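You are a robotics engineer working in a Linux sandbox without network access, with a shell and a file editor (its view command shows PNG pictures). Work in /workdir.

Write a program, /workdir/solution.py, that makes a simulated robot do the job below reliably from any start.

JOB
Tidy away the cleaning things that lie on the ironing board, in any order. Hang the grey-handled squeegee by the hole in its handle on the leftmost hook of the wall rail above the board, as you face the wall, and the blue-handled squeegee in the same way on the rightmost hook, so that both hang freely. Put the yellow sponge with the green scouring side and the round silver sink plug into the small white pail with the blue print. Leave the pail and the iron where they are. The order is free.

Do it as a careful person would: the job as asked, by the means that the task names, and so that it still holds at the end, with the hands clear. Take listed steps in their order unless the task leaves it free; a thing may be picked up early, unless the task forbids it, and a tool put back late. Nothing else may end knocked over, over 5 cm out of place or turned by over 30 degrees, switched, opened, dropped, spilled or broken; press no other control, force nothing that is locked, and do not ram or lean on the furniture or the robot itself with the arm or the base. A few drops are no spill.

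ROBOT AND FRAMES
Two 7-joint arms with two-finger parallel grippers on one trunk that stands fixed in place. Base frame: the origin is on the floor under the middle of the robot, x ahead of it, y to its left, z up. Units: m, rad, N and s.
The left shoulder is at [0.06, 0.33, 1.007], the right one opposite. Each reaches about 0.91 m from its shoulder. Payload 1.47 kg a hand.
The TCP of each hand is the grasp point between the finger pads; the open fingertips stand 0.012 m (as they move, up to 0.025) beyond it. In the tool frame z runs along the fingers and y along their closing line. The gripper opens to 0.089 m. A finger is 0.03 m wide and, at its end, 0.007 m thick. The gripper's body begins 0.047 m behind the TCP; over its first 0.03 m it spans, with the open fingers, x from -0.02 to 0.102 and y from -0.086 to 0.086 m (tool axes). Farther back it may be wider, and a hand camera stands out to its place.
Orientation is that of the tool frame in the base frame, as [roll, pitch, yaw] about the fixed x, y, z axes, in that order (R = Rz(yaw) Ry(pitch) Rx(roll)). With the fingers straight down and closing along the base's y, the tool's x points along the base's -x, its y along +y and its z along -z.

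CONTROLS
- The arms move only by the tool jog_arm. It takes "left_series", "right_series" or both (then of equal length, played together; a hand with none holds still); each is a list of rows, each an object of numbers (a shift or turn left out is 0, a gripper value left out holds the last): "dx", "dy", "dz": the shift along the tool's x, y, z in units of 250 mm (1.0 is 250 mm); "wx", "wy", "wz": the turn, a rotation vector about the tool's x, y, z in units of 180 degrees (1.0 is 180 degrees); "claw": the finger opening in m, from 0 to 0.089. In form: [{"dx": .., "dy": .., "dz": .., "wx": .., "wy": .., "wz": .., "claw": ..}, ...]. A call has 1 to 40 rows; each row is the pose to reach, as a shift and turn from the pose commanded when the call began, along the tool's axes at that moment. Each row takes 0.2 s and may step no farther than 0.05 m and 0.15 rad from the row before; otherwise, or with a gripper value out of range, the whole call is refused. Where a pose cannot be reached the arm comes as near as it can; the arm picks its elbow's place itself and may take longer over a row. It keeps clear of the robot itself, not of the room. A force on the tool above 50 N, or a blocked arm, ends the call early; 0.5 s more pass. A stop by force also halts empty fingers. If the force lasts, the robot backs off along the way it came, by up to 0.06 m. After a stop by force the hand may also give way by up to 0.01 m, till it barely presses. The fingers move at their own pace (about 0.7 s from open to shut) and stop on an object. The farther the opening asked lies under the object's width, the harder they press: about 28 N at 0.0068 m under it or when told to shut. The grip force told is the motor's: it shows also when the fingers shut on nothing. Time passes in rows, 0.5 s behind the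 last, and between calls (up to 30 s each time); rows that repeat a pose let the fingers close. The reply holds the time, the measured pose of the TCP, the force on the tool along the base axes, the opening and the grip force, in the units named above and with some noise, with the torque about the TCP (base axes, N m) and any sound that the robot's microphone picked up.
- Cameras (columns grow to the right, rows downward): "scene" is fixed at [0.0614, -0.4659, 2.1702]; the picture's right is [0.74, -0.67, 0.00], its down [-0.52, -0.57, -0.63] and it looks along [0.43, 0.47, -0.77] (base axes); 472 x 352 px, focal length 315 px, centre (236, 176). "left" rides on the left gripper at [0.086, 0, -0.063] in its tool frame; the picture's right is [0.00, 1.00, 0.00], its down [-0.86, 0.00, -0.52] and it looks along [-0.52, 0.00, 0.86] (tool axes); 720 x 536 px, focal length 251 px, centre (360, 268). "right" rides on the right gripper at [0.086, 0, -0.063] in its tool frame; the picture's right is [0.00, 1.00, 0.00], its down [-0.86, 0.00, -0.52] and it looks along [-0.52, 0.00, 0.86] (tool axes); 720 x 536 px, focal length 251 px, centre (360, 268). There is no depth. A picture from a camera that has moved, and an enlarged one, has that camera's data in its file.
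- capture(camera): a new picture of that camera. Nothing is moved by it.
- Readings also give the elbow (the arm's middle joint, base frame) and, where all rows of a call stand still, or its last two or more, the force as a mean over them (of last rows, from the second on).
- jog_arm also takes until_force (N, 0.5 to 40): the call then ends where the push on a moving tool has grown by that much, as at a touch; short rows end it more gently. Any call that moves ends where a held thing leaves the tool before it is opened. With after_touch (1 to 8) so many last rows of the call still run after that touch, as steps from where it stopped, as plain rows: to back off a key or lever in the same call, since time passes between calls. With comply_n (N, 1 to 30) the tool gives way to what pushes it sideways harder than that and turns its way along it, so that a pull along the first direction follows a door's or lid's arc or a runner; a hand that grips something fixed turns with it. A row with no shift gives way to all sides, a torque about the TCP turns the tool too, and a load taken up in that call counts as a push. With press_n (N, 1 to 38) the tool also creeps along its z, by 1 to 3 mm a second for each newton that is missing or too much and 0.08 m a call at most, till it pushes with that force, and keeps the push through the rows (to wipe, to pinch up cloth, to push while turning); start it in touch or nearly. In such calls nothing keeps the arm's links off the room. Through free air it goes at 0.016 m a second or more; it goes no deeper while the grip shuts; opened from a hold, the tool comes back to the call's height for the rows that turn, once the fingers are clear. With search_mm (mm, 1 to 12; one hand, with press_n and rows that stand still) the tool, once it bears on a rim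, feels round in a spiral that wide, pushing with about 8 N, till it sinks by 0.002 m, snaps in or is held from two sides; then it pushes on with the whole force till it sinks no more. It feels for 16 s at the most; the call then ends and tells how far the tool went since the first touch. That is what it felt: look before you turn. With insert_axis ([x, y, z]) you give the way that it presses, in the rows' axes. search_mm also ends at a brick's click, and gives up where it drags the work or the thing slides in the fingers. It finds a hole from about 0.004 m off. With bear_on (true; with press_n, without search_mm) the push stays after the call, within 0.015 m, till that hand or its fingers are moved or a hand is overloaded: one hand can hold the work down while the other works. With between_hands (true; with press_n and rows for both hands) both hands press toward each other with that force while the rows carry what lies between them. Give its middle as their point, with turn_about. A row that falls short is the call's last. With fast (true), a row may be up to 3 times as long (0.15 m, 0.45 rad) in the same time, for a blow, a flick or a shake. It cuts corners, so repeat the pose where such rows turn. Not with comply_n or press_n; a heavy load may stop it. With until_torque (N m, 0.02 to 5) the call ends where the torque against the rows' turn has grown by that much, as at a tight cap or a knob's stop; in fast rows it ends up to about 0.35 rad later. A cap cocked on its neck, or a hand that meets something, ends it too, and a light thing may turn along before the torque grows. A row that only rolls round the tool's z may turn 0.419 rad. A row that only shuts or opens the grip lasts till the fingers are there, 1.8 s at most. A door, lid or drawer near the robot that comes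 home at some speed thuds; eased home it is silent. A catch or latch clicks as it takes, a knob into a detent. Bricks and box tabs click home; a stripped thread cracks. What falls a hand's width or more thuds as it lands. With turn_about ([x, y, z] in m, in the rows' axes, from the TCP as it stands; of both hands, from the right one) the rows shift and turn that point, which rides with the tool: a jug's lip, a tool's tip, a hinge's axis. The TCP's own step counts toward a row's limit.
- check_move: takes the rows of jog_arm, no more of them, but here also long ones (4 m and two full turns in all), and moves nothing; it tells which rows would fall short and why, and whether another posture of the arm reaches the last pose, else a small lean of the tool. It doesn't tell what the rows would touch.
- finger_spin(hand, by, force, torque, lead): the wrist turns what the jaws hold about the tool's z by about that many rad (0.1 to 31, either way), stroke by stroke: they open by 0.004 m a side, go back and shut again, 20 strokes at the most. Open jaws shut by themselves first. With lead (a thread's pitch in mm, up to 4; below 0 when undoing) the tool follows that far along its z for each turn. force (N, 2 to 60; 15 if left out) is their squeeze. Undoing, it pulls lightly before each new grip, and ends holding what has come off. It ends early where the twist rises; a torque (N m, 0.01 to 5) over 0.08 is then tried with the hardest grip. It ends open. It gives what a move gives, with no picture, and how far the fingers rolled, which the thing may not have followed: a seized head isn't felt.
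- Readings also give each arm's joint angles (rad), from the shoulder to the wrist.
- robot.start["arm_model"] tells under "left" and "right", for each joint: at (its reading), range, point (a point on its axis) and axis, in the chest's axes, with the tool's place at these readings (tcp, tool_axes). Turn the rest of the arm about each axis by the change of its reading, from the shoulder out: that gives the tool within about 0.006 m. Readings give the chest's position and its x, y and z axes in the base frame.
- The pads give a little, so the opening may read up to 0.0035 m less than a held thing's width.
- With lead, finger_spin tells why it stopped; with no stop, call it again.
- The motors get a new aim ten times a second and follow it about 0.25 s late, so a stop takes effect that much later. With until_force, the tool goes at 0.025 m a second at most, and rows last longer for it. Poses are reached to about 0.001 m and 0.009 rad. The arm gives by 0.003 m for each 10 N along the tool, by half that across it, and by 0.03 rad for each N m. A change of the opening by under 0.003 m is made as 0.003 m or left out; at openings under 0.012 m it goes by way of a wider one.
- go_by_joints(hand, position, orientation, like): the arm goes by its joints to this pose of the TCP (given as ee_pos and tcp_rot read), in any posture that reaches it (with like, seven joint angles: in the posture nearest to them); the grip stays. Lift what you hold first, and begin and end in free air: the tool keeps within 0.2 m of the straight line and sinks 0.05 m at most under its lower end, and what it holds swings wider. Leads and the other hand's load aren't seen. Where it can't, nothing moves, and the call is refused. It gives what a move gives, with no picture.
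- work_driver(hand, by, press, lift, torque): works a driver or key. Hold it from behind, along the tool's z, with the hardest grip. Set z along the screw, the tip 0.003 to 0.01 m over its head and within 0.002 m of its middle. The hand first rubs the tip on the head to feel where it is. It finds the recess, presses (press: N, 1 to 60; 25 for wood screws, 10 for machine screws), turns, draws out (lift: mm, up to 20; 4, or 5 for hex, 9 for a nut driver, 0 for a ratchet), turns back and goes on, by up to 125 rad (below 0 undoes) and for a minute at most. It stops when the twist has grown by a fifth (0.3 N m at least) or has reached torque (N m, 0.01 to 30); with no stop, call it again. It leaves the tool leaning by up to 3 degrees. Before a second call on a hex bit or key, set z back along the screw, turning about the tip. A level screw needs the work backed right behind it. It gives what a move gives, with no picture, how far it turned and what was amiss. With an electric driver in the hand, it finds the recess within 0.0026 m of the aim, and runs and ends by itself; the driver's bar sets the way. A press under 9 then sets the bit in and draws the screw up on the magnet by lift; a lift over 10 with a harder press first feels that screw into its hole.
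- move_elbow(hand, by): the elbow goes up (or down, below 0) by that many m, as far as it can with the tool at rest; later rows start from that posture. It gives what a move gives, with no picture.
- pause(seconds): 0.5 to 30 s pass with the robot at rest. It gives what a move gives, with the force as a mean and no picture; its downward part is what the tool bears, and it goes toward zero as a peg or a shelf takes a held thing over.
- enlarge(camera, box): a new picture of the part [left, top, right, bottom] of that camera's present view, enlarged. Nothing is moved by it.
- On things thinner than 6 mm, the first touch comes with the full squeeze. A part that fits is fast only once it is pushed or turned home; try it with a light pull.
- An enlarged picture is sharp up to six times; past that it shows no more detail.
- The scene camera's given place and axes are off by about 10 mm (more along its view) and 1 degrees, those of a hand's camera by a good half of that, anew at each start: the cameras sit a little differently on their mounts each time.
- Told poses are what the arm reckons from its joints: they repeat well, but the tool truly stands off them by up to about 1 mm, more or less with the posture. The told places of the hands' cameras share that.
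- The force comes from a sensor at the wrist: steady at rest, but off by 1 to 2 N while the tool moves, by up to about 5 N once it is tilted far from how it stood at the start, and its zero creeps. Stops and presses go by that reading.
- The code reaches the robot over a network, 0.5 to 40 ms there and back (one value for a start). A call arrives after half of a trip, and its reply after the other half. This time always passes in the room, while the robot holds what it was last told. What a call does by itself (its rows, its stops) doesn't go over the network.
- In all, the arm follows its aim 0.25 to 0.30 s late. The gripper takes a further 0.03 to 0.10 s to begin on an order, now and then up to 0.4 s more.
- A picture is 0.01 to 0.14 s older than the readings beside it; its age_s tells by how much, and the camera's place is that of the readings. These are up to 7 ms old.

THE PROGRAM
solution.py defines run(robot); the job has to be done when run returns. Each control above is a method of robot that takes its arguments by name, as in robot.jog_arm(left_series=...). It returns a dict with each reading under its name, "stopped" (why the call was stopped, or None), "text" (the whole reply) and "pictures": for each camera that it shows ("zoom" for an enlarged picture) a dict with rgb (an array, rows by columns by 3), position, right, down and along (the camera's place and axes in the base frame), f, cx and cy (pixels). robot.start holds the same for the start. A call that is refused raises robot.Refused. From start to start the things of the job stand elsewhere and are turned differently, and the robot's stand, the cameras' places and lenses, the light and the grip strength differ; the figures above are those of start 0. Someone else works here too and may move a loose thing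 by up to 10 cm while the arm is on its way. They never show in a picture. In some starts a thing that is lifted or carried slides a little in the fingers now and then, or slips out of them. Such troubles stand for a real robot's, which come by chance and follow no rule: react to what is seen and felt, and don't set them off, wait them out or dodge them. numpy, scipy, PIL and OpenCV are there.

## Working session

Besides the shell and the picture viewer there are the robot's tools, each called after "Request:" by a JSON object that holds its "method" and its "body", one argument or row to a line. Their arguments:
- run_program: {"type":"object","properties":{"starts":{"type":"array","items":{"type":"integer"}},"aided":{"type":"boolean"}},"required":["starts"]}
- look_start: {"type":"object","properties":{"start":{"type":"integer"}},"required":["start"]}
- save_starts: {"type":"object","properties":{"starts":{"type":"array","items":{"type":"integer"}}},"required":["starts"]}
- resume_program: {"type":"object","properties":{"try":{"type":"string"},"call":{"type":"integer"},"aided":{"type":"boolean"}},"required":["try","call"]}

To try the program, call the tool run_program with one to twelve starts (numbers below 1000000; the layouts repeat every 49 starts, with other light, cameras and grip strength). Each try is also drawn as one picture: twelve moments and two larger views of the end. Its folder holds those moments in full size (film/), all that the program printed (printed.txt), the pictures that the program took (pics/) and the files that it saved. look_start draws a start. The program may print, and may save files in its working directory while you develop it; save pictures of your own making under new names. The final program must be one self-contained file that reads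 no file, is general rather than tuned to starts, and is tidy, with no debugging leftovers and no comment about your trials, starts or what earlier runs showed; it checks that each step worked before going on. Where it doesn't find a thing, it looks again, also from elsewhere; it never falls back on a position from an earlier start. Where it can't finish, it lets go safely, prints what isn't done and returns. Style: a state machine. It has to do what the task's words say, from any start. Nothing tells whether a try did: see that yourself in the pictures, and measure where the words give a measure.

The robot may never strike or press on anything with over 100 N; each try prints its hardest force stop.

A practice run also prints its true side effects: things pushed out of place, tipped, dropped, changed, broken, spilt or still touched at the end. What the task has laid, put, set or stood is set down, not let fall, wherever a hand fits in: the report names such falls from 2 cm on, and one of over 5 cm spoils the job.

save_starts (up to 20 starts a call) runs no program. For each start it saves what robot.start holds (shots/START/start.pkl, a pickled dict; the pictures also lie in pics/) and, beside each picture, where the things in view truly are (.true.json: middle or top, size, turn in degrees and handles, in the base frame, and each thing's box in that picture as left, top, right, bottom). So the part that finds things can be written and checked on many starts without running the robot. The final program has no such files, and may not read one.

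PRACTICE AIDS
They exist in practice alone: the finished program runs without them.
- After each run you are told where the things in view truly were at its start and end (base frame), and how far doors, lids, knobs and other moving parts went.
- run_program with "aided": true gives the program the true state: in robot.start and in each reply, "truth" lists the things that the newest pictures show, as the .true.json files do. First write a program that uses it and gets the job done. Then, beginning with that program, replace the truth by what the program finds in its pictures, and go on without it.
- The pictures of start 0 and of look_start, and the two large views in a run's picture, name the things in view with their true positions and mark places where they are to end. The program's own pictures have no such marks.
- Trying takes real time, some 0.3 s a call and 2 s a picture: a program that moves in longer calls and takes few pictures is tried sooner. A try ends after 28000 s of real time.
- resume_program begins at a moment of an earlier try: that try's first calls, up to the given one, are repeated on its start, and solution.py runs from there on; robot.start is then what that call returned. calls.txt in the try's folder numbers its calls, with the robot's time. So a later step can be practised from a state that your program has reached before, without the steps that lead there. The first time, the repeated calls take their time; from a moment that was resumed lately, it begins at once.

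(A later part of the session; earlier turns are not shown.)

Request:
{"method": "run_program", "body": {
  "starts": [558,607,618,610,629,590,595,601,616,624,632,636],
  "aided": false
}}

```text
start 558: the program ran to its end; ended at 1015 s after 694 calls; force stops 0; side effects: none; picture: runs/059_start558/film.png
truly, at the start (base frame, m): plug middle [0.457, -0.076, 0.893], turned 168.0 degrees; yogurt pail middle [0.68, -0.03, 0.937], turned -90.0 degrees; squeegee middle [0.546, 0.261, 0.892], turned -154.0 degrees; left laundry hook rail hook top [0.84, 0.25, 1.555], turned -90.0 degrees; squeegee middle [0.581, -0.262, 0.892], turned 6.0 degrees; right laundry hook rail hook top [0.84, -0.25, 1.555], turned -90.0 degrees; sponge middle [0.49, 0.05, 0.895], turned 0.0 degrees; iron heat dial middle [0.625, 0.499, 0.939], turned to 0.0 degrees (shut 0.0, open 270.0)
truly, at the end (base frame, m): plug middle [0.709, -0.016, 0.897], turned 102.0 degrees; yogurt pail middle [0.684, -0.029, 0.937], turned -89.0 degrees; squeegee middle [0.835, 0.25, 1.472], turned 90.0 degrees; left laundry hook rail hook top [0.84, 0.25, 1.555], turned -90.0 degrees; squeegee middle [0.835, -0.25, 1.472], turned 89.0 degrees; right laundry hook rail hook top [0.84, -0.25, 1.555], turned -90.0 degrees; sponge middle [0.678, -0.027, 0.918], turned -152.0 degrees
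truly, parts that move: iron heat dial turns from 0 (shut) to 270 (open) degrees: 0 at the start, 0 to 0 on the way, 0 at the end; pail handle turns from 0 (shut) to 200 (open) degrees: -0 at the start, -0 to -0 on the way, -0 at the end
grasp: the right hand did not get there: stopped in row 1 (right hand): the held thing left the tool; the commanded pose is now the measured one
the sink plug has slipped from the hand
align: the sink plug is not where it was
swing: the hole binds on the hook
grasp: the right hand did not get there: stopped in row 3 (right hand): the held thing left the tool; the commanded pose is now the measured one
the blue squeegee has slipped from the hand
all is tidied away

start 607: the program ran to its end; ended at 990 s after 655 calls; force stops 0; side effects: none; picture: runs/059_start607/film.png
truly, at the start (base frame, m): plug middle [0.457, -0.076, 0.893], turned 168.0 degrees; yogurt pail middle [0.68, -0.03, 0.937], turned -90.0 degrees; squeegee middle [0.546, 0.261, 0.892], turned -154.0 degrees; left laundry hook rail hook top [0.84, 0.25, 1.555], turned -90.0 degrees; squeegee middle [0.581, -0.262, 0.892], turned 6.0 degrees; right laundry hook rail hook top [0.84, -0.25, 1.555], turned -90.0 degrees; sponge middle [0.49, 0.05, 0.895], turned 0.0 degrees; iron heat dial middle [0.625, 0.499, 0.939], turned to 0.0 degrees (shut 0.0, open 270.0)
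truly, at the end (base frame, m): yogurt pail middle [0.682, -0.03, 0.937], turned -90.0 degrees; squeegee middle [0.835, 0.25, 1.472], turned 89.0 degrees; left laundry hook rail hook top [0.84, 0.25, 1.555], turned -90.0 degrees; squeegee middle [0.835, -0.25, 1.472], turned 89.0 degrees; right laundry hook rail hook top [0.84, -0.25, 1.555], turned -90.0 degrees; sponge middle [0.68, -0.027, 0.92], turned -149.0 degrees
truly, parts that move: iron heat dial turns from 0 (shut) to 270 (open) degrees: 0 at the start, 0 to 0 on the way, 0 at the end; pail handle turns from 0 (shut) to 200 (open) degrees: -0 at the start, -0 to -0 on the way, -0 at the end
grasp: the right hand did not get there: stopped in row 5 (right hand): the held thing left the tool; the commanded pose is now the measured one
the sink plug has slipped from the hand
grasp: the right hand did not get there: stopped in row 5 (right hand): the held thing left the tool; the commanded pose is now the measured one
the sink plug has slipped from the hand
the way to the sink plug is planned anew
grasp: the left hand did not get there: stopped in row 1 (left hand): the held thing left the tool; the commanded pose is now the measured one
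the grey squeegee has slipped from the hand
all is tidied away

start 618: the program ran to its end; ended at 770 s after 538 calls; force stops 0; side effects: none; picture: runs/059_start618/film.png
truly, at the start (base frame, m): plug middle [0.256, -0.13, 0.893], turned -90.0 degrees; yogurt pail middle [0.492, -0.048, 0.937], turned -175.0 degrees; squeegee middle [0.47, 0.237, 0.892], turned -111.0 degrees; left laundry hook rail hook top [0.79, 0.1, 1.555], turned -90.0 degrees; squeegee middle [0.354, -0.281, 0.892], turned -180.0 degrees; right laundry hook rail hook top [0.79, -0.4, 1.555], turned -90.0 degrees; sponge middle [0.271, -0.025, 0.895], turned 82.0 degrees; iron heat dial middle [0.391, 0.479, 0.939], turned to 0.0 degrees (shut 0.0, open 270.0); iron middle [0.376, 0.479, 0.936], turned 0.0 degrees; wool wash bottle middle [0.606, 0.557, 1.465], turned -117.0 degrees
truly, at the end (base frame, m): yogurt pail middle [0.492, -0.048, 0.937], turned -175.0 degrees; squeegee middle [0.785, 0.1, 1.472], turned 90.0 degrees; left laundry hook rail hook top [0.79, 0.1, 1.555], turned -90.0 degrees; squeegee middle [0.785, -0.4, 1.472], turned 89.0 degrees; right laundry hook rail hook top [0.79, -0.4, 1.555], turned -90.0 degrees; sponge middle [0.49, -0.059, 0.915], turned 126.0 degrees; iron heat dial middle [0.391, 0.479, 0.939], turned to 0.0 degrees (shut 0.0, open 270.0); iron middle [0.376, 0.479, 0.936], turned 0.0 degrees
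truly, parts that move: iron heat dial turns from 0 (shut) to 270 (open) degrees: 0 at the start, 0 to 0 on the way, 0 at the end; pail handle turns from 0 (shut) to 200 (open) degrees: -0 at the start, -0 to -0 on the way, -0 at the end
grasp: the right hand did not get there: stopped in row 1 (right hand): the held thing left the tool; the commanded pose is now the measured one
the sink plug has slipped from the hand
the way to the sink plug is planned anew
grasp: the left hand did not get there: stopped in row 4 (left hand): the held thing left the tool; the commanded pose is now the measured one
the grey squeegee has slipped from the hand
all is tidied away

start 610: the program ran to its end; ended at 664 s after 469 calls; force stops 0; side effects: none; picture: runs/059_start610/film.png
truly, at the start (base frame, m): plug middle [0.263, -0.083, 0.893], turned -8.0 degrees; yogurt pail middle [0.483, 0.05, 0.937], turned -90.0 degrees; squeegee middle [0.415, 0.358, 0.892], turned -141.0 degrees; left laundry hook rail hook top [0.79, 0.2, 1.555], turned -90.0 degrees; squeegee middle [0.413, -0.18, 0.892], turned -90.0 degrees; right laundry hook rail hook top [0.79, -0.3, 1.555], turned -90.0 degrees; sponge middle [0.292, 0.057, 0.895], turned -173.0 degrees; iron heat dial middle [0.428, 0.579, 0.939], turned to 0.0 degrees (shut 0.0, open 270.0); pail handle middle [0.436, 0.05, 0.949], turned to -0.0 degrees (shut 0.0, open 200.0); iron middle [0.413, 0.579, 0.936], turned 0.0 degrees
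truly, at the end (base frame, m): yogurt pail middle [0.483, 0.05, 0.937], turned -90.0 degrees; squeegee middle [0.785, 0.2, 1.472], turned 89.0 degrees; left laundry hook rail hook top [0.79, 0.2, 1.555], turned -90.0 degrees; squeegee middle [0.785, -0.3, 1.472], turned 90.0 degrees; right laundry hook rail hook top [0.79, -0.3, 1.555], turned -90.0 degrees; sponge middle [0.484, 0.054, 0.921], turned 89.0 degrees; iron heat dial middle [0.428, 0.579, 0.939], turned to 0.0 degrees (shut 0.0, open 270.0)
truly, parts that move: iron heat dial turns from 0 (shut) to 270 (open) degrees: 0 at the start, 0 to 0 on the way, 0 at the end; pail handle turns from 0 (shut) to 200 (open) degrees: -0 at the start, -0 to -0 on the way, -0 at the end
grasp: the fingers did not close on the grey squeegee
all is tidied away

start 629: the program ran to its end; ended at 634 s after 479 calls; force stops 0; side effects: none; picture: runs/059_start629/film.png
truly, at the start (base frame, m): plug middle [0.317, -0.12, 0.893], turned -12.0 degrees; yogurt pail middle [0.612, -0.138, 0.937], turned -135.0 degrees; squeegee middle [0.779, 0.042, 0.892], turned 94.0 degrees; left laundry hook rail hook top [0.7, -0.276, 1.555], turned -135.0 degrees; squeegee middle [0.421, -0.295, 0.892], turned 31.0 degrees; right laundry hook rail hook top [0.346, -0.629, 1.555], turned -135.0 degrees; sponge middle [0.672, 0.236, 0.895], turned -148.0 degrees; pail handle middle [0.578, -0.105, 0.949], turned to -0.0 degrees (shut 0.0, open 200.0)
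truly, at the end (base frame, m): yogurt pail middle [0.612, -0.138, 0.937], turned -135.0 degrees; squeegee middle [0.697, -0.272, 1.472], turned 44.0 degrees; left laundry hook rail hook top [0.7, -0.276, 1.555], turned -135.0 degrees; squeegee middle [0.343, -0.626, 1.472], turned 45.0 degrees; right laundry hook rail hook top [0.346, -0.629, 1.555], turned -135.0 degrees; sponge middle [0.607, -0.148, 0.915], turned 127.0 degrees
truly, parts that move: pail handle turns from 0 (shut) to 200 (open) degrees: -0 at the start, -0 to -0 on the way, -0 at the end; iron heat dial turns from 0 (shut) to 270 (open) degrees: 0 at the start, 0 to 0 on the way, 0 at the end
all is tidied away

start 590: the program ran to its end; ended at 628 s after 433 calls; force stops 0; side effects: none; picture: runs/059_start590/film.png
truly, at the start (base frame, m): plug middle [0.352, -0.142, 0.893], turned 178.0 degrees; yogurt pail middle [0.551, 0.0, 0.937], turned -90.0 degrees; squeegee middle [0.536, 0.283, 0.892], turned -167.0 degrees; left laundry hook rail hook top [0.64, 0.15, 1.555], turned -90.0 degrees; squeegee middle [0.56, -0.235, 0.892], turned 173.0 degrees; right laundry hook rail hook top [0.64, -0.35, 1.555], turned -90.0 degrees; sponge middle [0.392, 0.032, 0.895], turned 111.0 degrees; wool wash bottle middle [0.456, 0.607, 1.465], turned -117.0 degrees; iron heat dial middle [0.496, 0.529, 0.939], turned to 0.0 degrees (shut 0.0, open 270.0); wool wash bottle middle [0.552, 0.606, 1.465], turned -98.0 degrees; iron middle [0.481, 0.529, 0.936], turned 0.0 degrees
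truly, at the end (base frame, m): yogurt pail middle [0.551, 0.0, 0.937], turned -90.0 degrees; squeegee middle [0.635, 0.15, 1.472], turned 88.0 degrees; left laundry hook rail hook top [0.64, 0.15, 1.555], turned -90.0 degrees; squeegee middle [0.635, -0.35, 1.472], turned 89.0 degrees; right laundry hook rail hook top [0.64, -0.35, 1.555], turned -90.0 degrees; sponge middle [0.553, -0.011, 0.917], turned 90.0 degrees; wool wash bottle middle [0.456, 0.607, 1.465], turned -117.0 degrees; cedar balls box middle [0.447, 0.718, 1.43], turned -93.0 degrees; cedar balls box middle [0.527, 0.719, 1.43], turned -89.0 degrees
truly, parts that move: iron heat dial turns from 0 (shut) to 270 (open) degrees: 0 at the start, 0 to 0 on the way, 0 at the end; pail handle turns from 0 (shut) to 200 (open) degrees: -0 at the start, -0 to -0 on the way, -0 at the end
all is tidied away

start 595: the program ran to its end; ended at 684 s after 475 calls; force stops 0; side effects: none; picture: runs/059_start595/film.png
truly, at the start (base frame, m): plug middle [0.358, -0.134, 0.893], turned 147.0 degrees; yogurt pail middle [0.58, -0.038, 0.937], turned -90.0 degrees; squeegee middle [0.466, 0.25, 0.892], turned 173.0 degrees; left laundry hook rail hook top [0.74, 0.15, 1.555], turned -90.0 degrees; squeegee middle [0.579, -0.323, 0.892], turned 4.0 degrees; right laundry hook rail hook top [0.74, -0.35, 1.555], turned -90.0 degrees; sponge middle [0.399, -0.013, 0.895], turned -21.0 degrees; iron heat dial middle [0.525, 0.491, 0.939], turned to 0.0 degrees (shut 0.0, open 270.0); wool wash bottle middle [0.556, 0.607, 1.465], turned -117.0 degrees; iron middle [0.51, 0.491, 0.936], turned 0.0 degrees
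truly, at the end (base frame, m): yogurt pail middle [0.58, -0.038, 0.937], turned -90.0 degrees; squeegee middle [0.735, 0.15, 1.472], turned 89.0 degrees; left laundry hook rail hook top [0.74, 0.15, 1.555], turned -90.0 degrees; squeegee middle [0.735, -0.35, 1.472], turned 90.0 degrees; right laundry hook rail hook top [0.74, -0.35, 1.555], turned -90.0 degrees; sponge middle [0.58, -0.025, 0.921], turned -124.0 degrees
truly, parts that move: iron heat dial turns from 0 (shut) to 270 (open) degrees: 0 at the start, 0 to 0 on the way, 0 at the end; pail handle turns from 0 (shut) to 200 (open) degrees: -0 at the start, -0 to -0 on the way, -0 at the end
the way to the sink plug is planned anew
all is tidied away

start 601: the program ran to its end; ended at 664 s after 472 calls; force stops 0; side effects: none; picture: runs/059_start601/film.png
truly, at the start (base frame, m): plug middle [0.384, 0.214, 0.893], turned 75.0 degrees; yogurt pail middle [0.553, 0.16, 0.937], turned -107.0 degrees; squeegee middle [0.563, 0.392, 0.892], turned 174.0 degrees; left laundry hook rail hook top [0.74, 0.15, 1.555], turned -90.0 degrees; squeegee middle [0.542, -0.107, 0.892], turned -73.0 degrees; right laundry hook rail hook top [0.74, -0.35, 1.555], turned -90.0 degrees; sponge middle [0.351, 0.363, 0.895], turned -97.0 degrees; pail handle middle [0.508, 0.174, 0.949], turned to -0.0 degrees (shut 0.0, open 200.0); wool wash bottle middle [0.556, 0.607, 1.465], turned -117.0 degrees
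truly, at the end (base frame, m): yogurt pail middle [0.553, 0.16, 0.937], turned -107.0 degrees; squeegee middle [0.735, 0.15, 1.472], turned 89.0 degrees; left laundry hook rail hook top [0.74, 0.15, 1.555], turned -90.0 degrees; squeegee middle [0.735, -0.35, 1.472], turned 90.0 degrees; right laundry hook rail hook top [0.74, -0.35, 1.555], turned -90.0 degrees; sponge middle [0.542, 0.15, 0.915], turned -64.0 degrees
truly, parts that move: pail handle turns from 0 (shut) to 200 (open) degrees: -0 at the start, -0 to -0 on the way, -0 at the end; iron heat dial turns from 0 (shut) to 270 (open) degrees: 0 at the start, 0 to 0 on the way, 0 at the end
all is tidied away

start 616: the program ran to its end; ended at 654 s after 476 calls; force stops 0; side effects: sponge was let fall 2 cm into its place; picture: runs/059_start616/film.png
truly, at the start (base frame, m): plug middle [0.192, 0.009, 0.893], turned 133.0 degrees; yogurt pail middle [0.379, 0.103, 0.937], turned 97.0 degrees; squeegee middle [0.425, 0.345, 0.892], turned 176.0 degrees; left laundry hook rail hook top [0.64, 0.25, 1.555], turned -90.0 degrees; squeegee middle [0.291, -0.167, 0.892], turned 10.0 degrees; right laundry hook rail hook top [0.64, -0.25, 1.555], turned -90.0 degrees; sponge middle [0.218, 0.246, 0.895], turned 6.0 degrees; pail handle middle [0.426, 0.109, 0.949], turned to -0.0 degrees (shut 0.0, open 200.0); iron heat dial middle [0.36, 0.629, 0.939], turned to 0.0 degrees (shut 0.0, open 270.0)
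truly, at the end (base frame, m): yogurt pail middle [0.379, 0.104, 0.937], turned 97.0 degrees; squeegee middle [0.635, 0.25, 1.472], turned 89.0 degrees; left laundry hook rail hook top [0.64, 0.25, 1.555], turned -90.0 degrees; squeegee middle [0.635, -0.25, 1.472], turned 89.0 degrees; right laundry hook rail hook top [0.64, -0.25, 1.555], turned -90.0 degrees; sponge middle [0.386, 0.092, 0.917], turned -57.0 degrees; iron heat dial middle [0.36, 0.629, 0.939], turned to 0.0 degrees (shut 0.0, open 270.0); wool wash bottle middle [0.456, 0.707, 1.465], turned -117.0 degrees; iron middle [0.345, 0.629, 0.936], turned 0.0 degrees; cedar balls box middle [0.447, 0.818, 1.43], turned -93.0 degrees
truly, parts that move: pail handle turns from 0 (shut) to 200 (open) degrees: -0 at the start, -0 to -0 on the way, -0 at the end; iron heat dial turns from 0 (shut) to 270 (open) degrees: 0 at the start, 0 to 0 on the way, 0 at the end
all is tidied away

start 624: the program ran to its end; ended at 628 s after 443 calls; force stops 0; side effects: none; picture: runs/059_start624/film.png
truly, at the start (base frame, m): plug middle [0.232, -0.205, 0.893], turned 55.0 degrees; yogurt pail middle [0.403, 0.061, 0.937], turned 107.0 degrees; squeegee middle [0.324, 0.328, 0.892], turned -16.0 degrees; left laundry hook rail hook top [0.69, 0.2, 1.555], turned -90.0 degrees; squeegee middle [0.405, -0.216, 0.892], turned -102.0 degrees; right laundry hook rail hook top [0.69, -0.3, 1.555], turned -90.0 degrees; sponge middle [0.224, 0.074, 0.895], turned 158.0 degrees; iron heat dial middle [0.377, 0.579, 0.939], turned to 0.0 degrees (shut 0.0, open 270.0); pail handle middle [0.448, 0.075, 0.949], turned to -0.0 degrees (shut 0.0, open 200.0); iron middle [0.362, 0.579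, 0.936], turned 0.0 degrees; wool wash bottle middle [0.506, 0.657, 1.465], turned -117.0 degrees
truly, at the end (base frame, m): yogurt pail middle [0.403, 0.061, 0.937], turned 107.0 degrees; squeegee middle [0.685, 0.2, 1.472], turned 89.0 degrees; left laundry hook rail hook top [0.69, 0.2, 1.555], turned -90.0 degrees; squeegee middle [0.685, -0.3, 1.472], turned 90.0 degrees; right laundry hook rail hook top [0.69, -0.3, 1.555], turned -90.0 degrees; sponge middle [0.397, 0.072, 0.921], turned 83.0 degrees; iron heat dial middle [0.377, 0.579, 0.939], turned to 0.0 degrees (shut 0.0, open 270.0); wool wash bottle middle [0.506, 0.657, 1.465], turned -117.0 degrees; iron middle [0.362, 0.579, 0.936], turned 0.0 degrees; cedar balls box middle [0.497, 0.768, 1.43], turned -93.0 degrees
truly, parts that move: iron heat dial turns from 0 (shut) to 270 (open) degrees: 0 at the start, 0 to 0 on the way, 0 at the end; pail handle turns from 0 (shut) to 200 (open) degrees: -0 at the start, -0 to -0 on the way, -0 at the end
all is tidied away

start 632: the program ran to its end; ended at 700 s after 530 calls; force stops 0; side effects: none; picture: runs/059_start632/film.png
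truly, at the start (base frame, m): plug middle [0.312, 0.061, 0.893], turned 109.0 degrees; yogurt pail middle [0.482, 0.064, 0.937], turned -80.0 degrees; squeegee middle [0.446, 0.339, 0.892], turned -3.0 degrees; left laundry hook rail hook top [0.64, 0.15, 1.555], turned -90.0 degrees; squeegee middle [0.338, -0.172, 0.892], turned 92.0 degrees; right laundry hook rail hook top [0.64, -0.35, 1.555], turned -90.0 degrees; sponge middle [0.29, 0.171, 0.895], turned 0.0 degrees; wool wash bottle middle [0.456, 0.607, 1.465], turned -117.0 degrees; pail handle middle [0.436, 0.056, 0.949], turned to -0.0 degrees (shut 0.0, open 200.0); wool wash bottle middle [0.552, 0.606, 1.465], turned -98.0 degrees; iron heat dial middle [0.425, 0.62, 0.939], turned to 0.0 degrees (shut 0.0, open 270.0)
truly, at the end (base frame, m): plug middle [0.508, 0.077, 0.897], turned 78.0 degrees; yogurt pail middle [0.482, 0.064, 0.937], turned -80.0 degrees; squeegee middle [0.635, 0.15, 1.472], turned 89.0 degrees; left laundry hook rail hook top [0.64, 0.15, 1.555], turned -90.0 degrees; squeegee middle [0.635, -0.35, 1.472], turned 90.0 degrees; right laundry hook rail hook top [0.64, -0.35, 1.555], turned -90.0 degrees; sponge middle [0.479, 0.052, 0.914], turned -20.0 degrees; wool wash bottle middle [0.456, 0.607, 1.465], turned -117.0 degrees; cedar balls box middle [0.447, 0.718, 1.43], turned -93.0 degrees; iron heat dial middle [0.425, 0.62, 0.939], turned to 0.0 degrees (shut 0.0, open 270.0)
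truly, parts that move: pail handle turns from 0 (shut) to 200 (open) degrees: -0 at the start, -0 to -0 on the way, -0 at the end; iron heat dial turns from 0 (shut) to 270 (open) degrees: 0 at the start, 0 to 0 on the way, 0 at the end
all is tidied away

start 636: the program ran to its end; ended at 691 s after 484 calls; force stops 0; side effects: none; picture: runs/059_start636/film.png
truly, at the start (base frame, m): plug middle [0.263, -0.156, 0.893], turned 96.0 degrees; yogurt pail middle [0.497, 0.048, 0.937], turned 0.0 degrees; squeegee middle [0.467, 0.314, 0.892], turned -97.0 degrees; left laundry hook rail hook top [0.64, 0.15, 1.555], turned -90.0 degrees; squeegee middle [0.477, -0.214, 0.892], turned -74.0 degrees; right laundry hook rail hook top [0.64, -0.35, 1.555], turned -90.0 degrees; sponge middle [0.283, 0.064, 0.895], turned 15.0 degrees; wool wash bottle middle [0.456, 0.607, 1.465], turned -117.0 degrees; iron heat dial middle [0.425, 0.58, 0.939], turned to 0.0 degrees (shut 0.0, open 270.0); wool wash bottle middle [0.552, 0.606, 1.465], turned -98.0 degrees; iron middle [0.41, 0.58, 0.936], turned 0.0 degrees
truly, at the end (base frame, m): yogurt pail middle [0.497, 0.048, 0.937], turned 0.0 degrees; squeegee middle [0.635, 0.15, 1.472], turned 89.0 degrees; left laundry hook rail hook top [0.64, 0.15, 1.555], turned -90.0 degrees; squeegee middle [0.635, -0.35, 1.472], turned 90.0 degrees; right laundry hook rail hook top [0.64, -0.35, 1.555], turned -90.0 degrees; sponge middle [0.488, 0.057, 0.92], turned -96.0 degrees; wool wash bottle middle [0.456, 0.607, 1.465], turned -117.0 degrees; cedar balls box middle [0.447, 0.718, 1.43], turned -93.0 degrees; iron heat dial middle [0.425, 0.58, 0.939], turned to 0.0 degrees (shut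 0.0, open 270.0)
truly, parts that move: iron heat dial turns from 0 (shut) to 270 (open) degrees: 0 at the start, 0 to 0 on the way, 0 at the end; pail handle turns from 0 (shut) to 200 (open) degrees: -0 at the start, -0 to -0 on the way, -0 at the end
all is tidied away
```

```bash
cd /workdir && cmp solution.py final_059.py && echo same && wc -l solution.py && python dev/proof.py 059 558:0.68,-0.03 607:0.68,-0.03 618:0.492,-0.048 610:0.483,0.05 629:0.612,-0.138 590:0.551,0.0 595:0.58,-0.038 601:0.553,0.16 616:0.379,0.103 624:0.403,0.061 632:0.482,0.064 636:0.497,0.048; cat dev/proof.py; ls
```

```text
same
1978 solution.py
import sys,glob,json,cv2,numpy as np
# usage: proof.py RUN start:x,y ...
run=sys.argv[1]; tiles=[]
for a in sys.argv[2:]:
    s,xy=a.split(':'); p=np.array([*map(float,xy.split(',')),0.88]); d=f'runs/{run}_start{s}'
    got=[]
    for j in sorted(glob.glob(d+'/pics/*.json')):
        if 'zoom' in j or 'scene' in j or '.true' in j: continue
        c=json.load(open(j)); c=c.get('camera',c) if isinstance(c.get('camera'),dict) else c
        e=np.array(c['position']); v=p-e
        if np.linalg.norm(v[:2])<0.13 and v@np.array(c['along'])/np.linalg.norm(v)>0.998 and e[2]>1.12: got.append(j)
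    ims=[cv2.resize(cv2.imread(g[:-4]+'png')[268-125:268+125,360-125:360+125],(190,190)) for g in (got[0],got[-1])]
    f=cv2.imread(d+'/film.png')[400:590,985:1255]
    t=np.hstack(ims+[f]); t=np.clip(t*1.35,0,255).astype(np.uint8); cv2.putText(t,s,(3,16),0,0.55,(0,255,255),2); tiles.append(t)
if len(tiles)%2: tiles.append(tiles[0]*0)
cv2.imwrite('view/a.png',np.vstack([np.hstack(tiles[i:i+2]) for i in range(0,len(tiles),2)]))
dev
final_038.py
final_041.py
final_046.py
final_051.py
final_059.py
parts
parts_037
parts_043
parts_046
parts_051
pics
runs
shots
solution.py
start0
view
```

View /workdir/view/a.png

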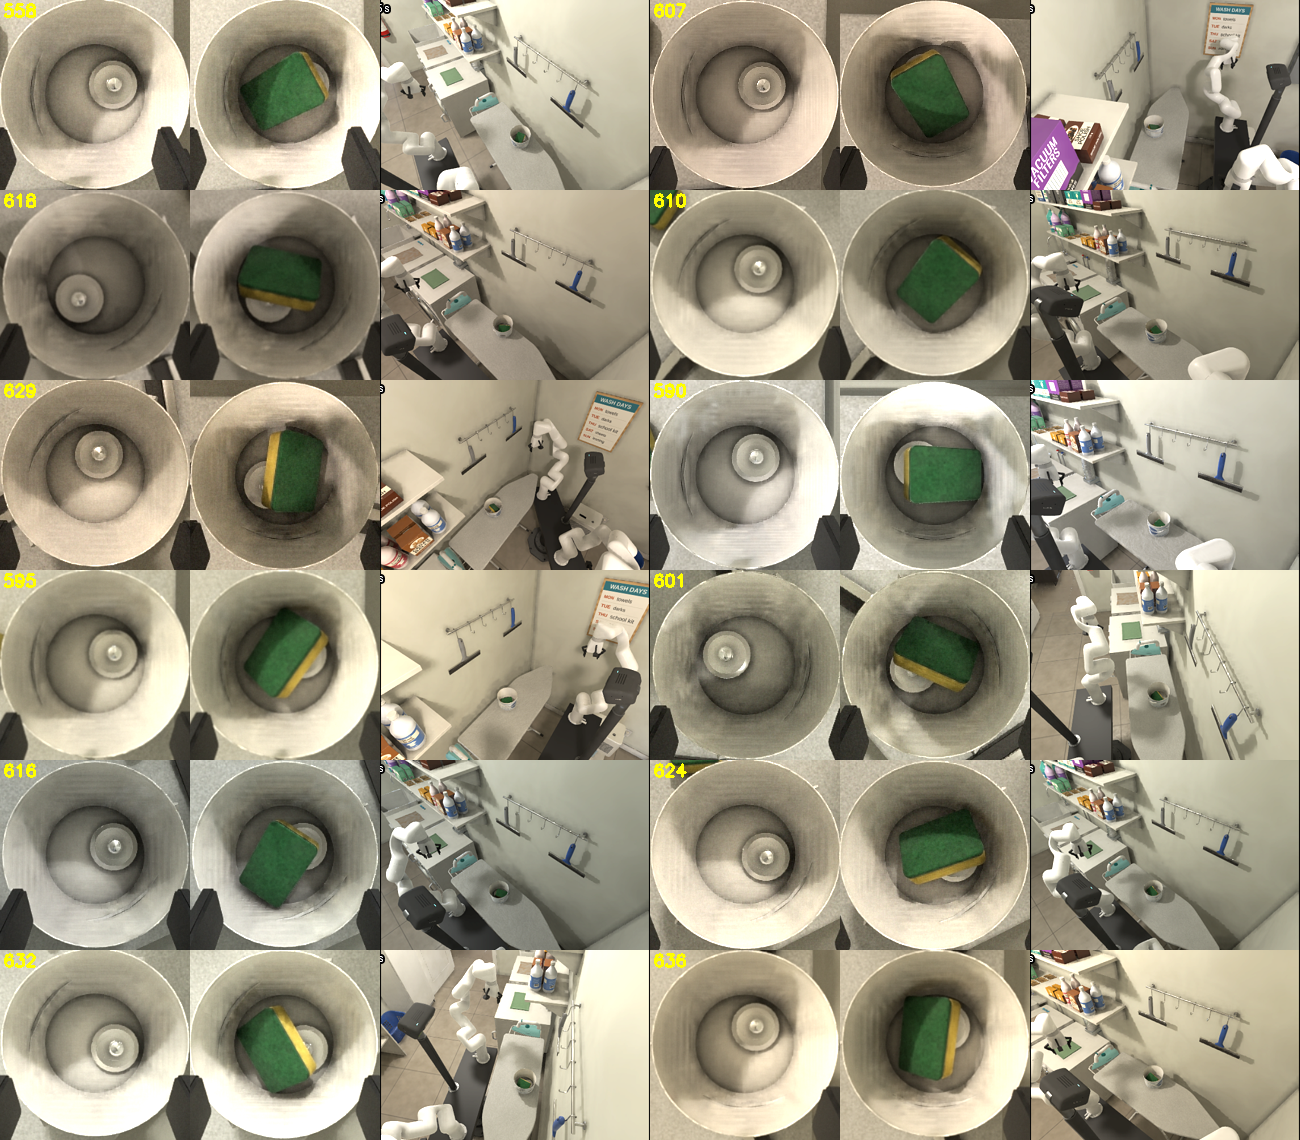

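```bash
cd /workdir && python -m py_compile solution.py && echo compiles; grep -nE "open\(|imwrite|imread|pickle|np\.(load|save)|truth|DEBUG|debug|TODO|\bstart [0-9]|trial|earlier run" solution.py; echo ---; grep -nE "^(import|from) " solution.py; echo ---; grep -n "print(" solution.py; echo ---; for d in runs/059_start*; do echo "$d: $(tail -1 $d/printed.txt)"; done
```

```text
compiles
482:            trials = mean + random.normal(size=(180, 6)) @ np.linalg.cholesky(cover + 1e-9 * np.eye(6)).T
483:            trials[0] = mean
484:            scores = self.score(views, varied(trials), width) - 0.002 * (trials ** 2).sum(1)
485:            best = trials[np.argsort(-scores)[:18]]
---
8:import collections
9:import itertools
11:import cv2
12:import numpy as np
13:from scipy.optimize import least_squares
14:from scipy.spatial.transform import Rotation
---
961:            print(trouble)
1495:                print(f"{state.__name__}: {trouble}")
1646:        print(f"the way to the {self.plan.thing.name} is planned anew")
1727:            print("the pail has moved")
1820:                print(f"the {self.plan.thing.name} has slipped from the hand")
1851:        print("not done: " + undone if undone else "all is tidied away")
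---
runs/059_start558: all is tidied away
runs/059_start590: all is tidied away
runs/059_start595: all is tidied away
runs/059_start601: all is tidied away
runs/059_start607: all is tidied away
runs/059_start610: all is tidied away
runs/059_start616: all is tidied away
runs/059_start618: all is tidied away
runs/059_start624: all is tidied away
runs/059_start629: all is tidied away
runs/059_start632: all is tidied away
runs/059_start636: all is tidied away
```

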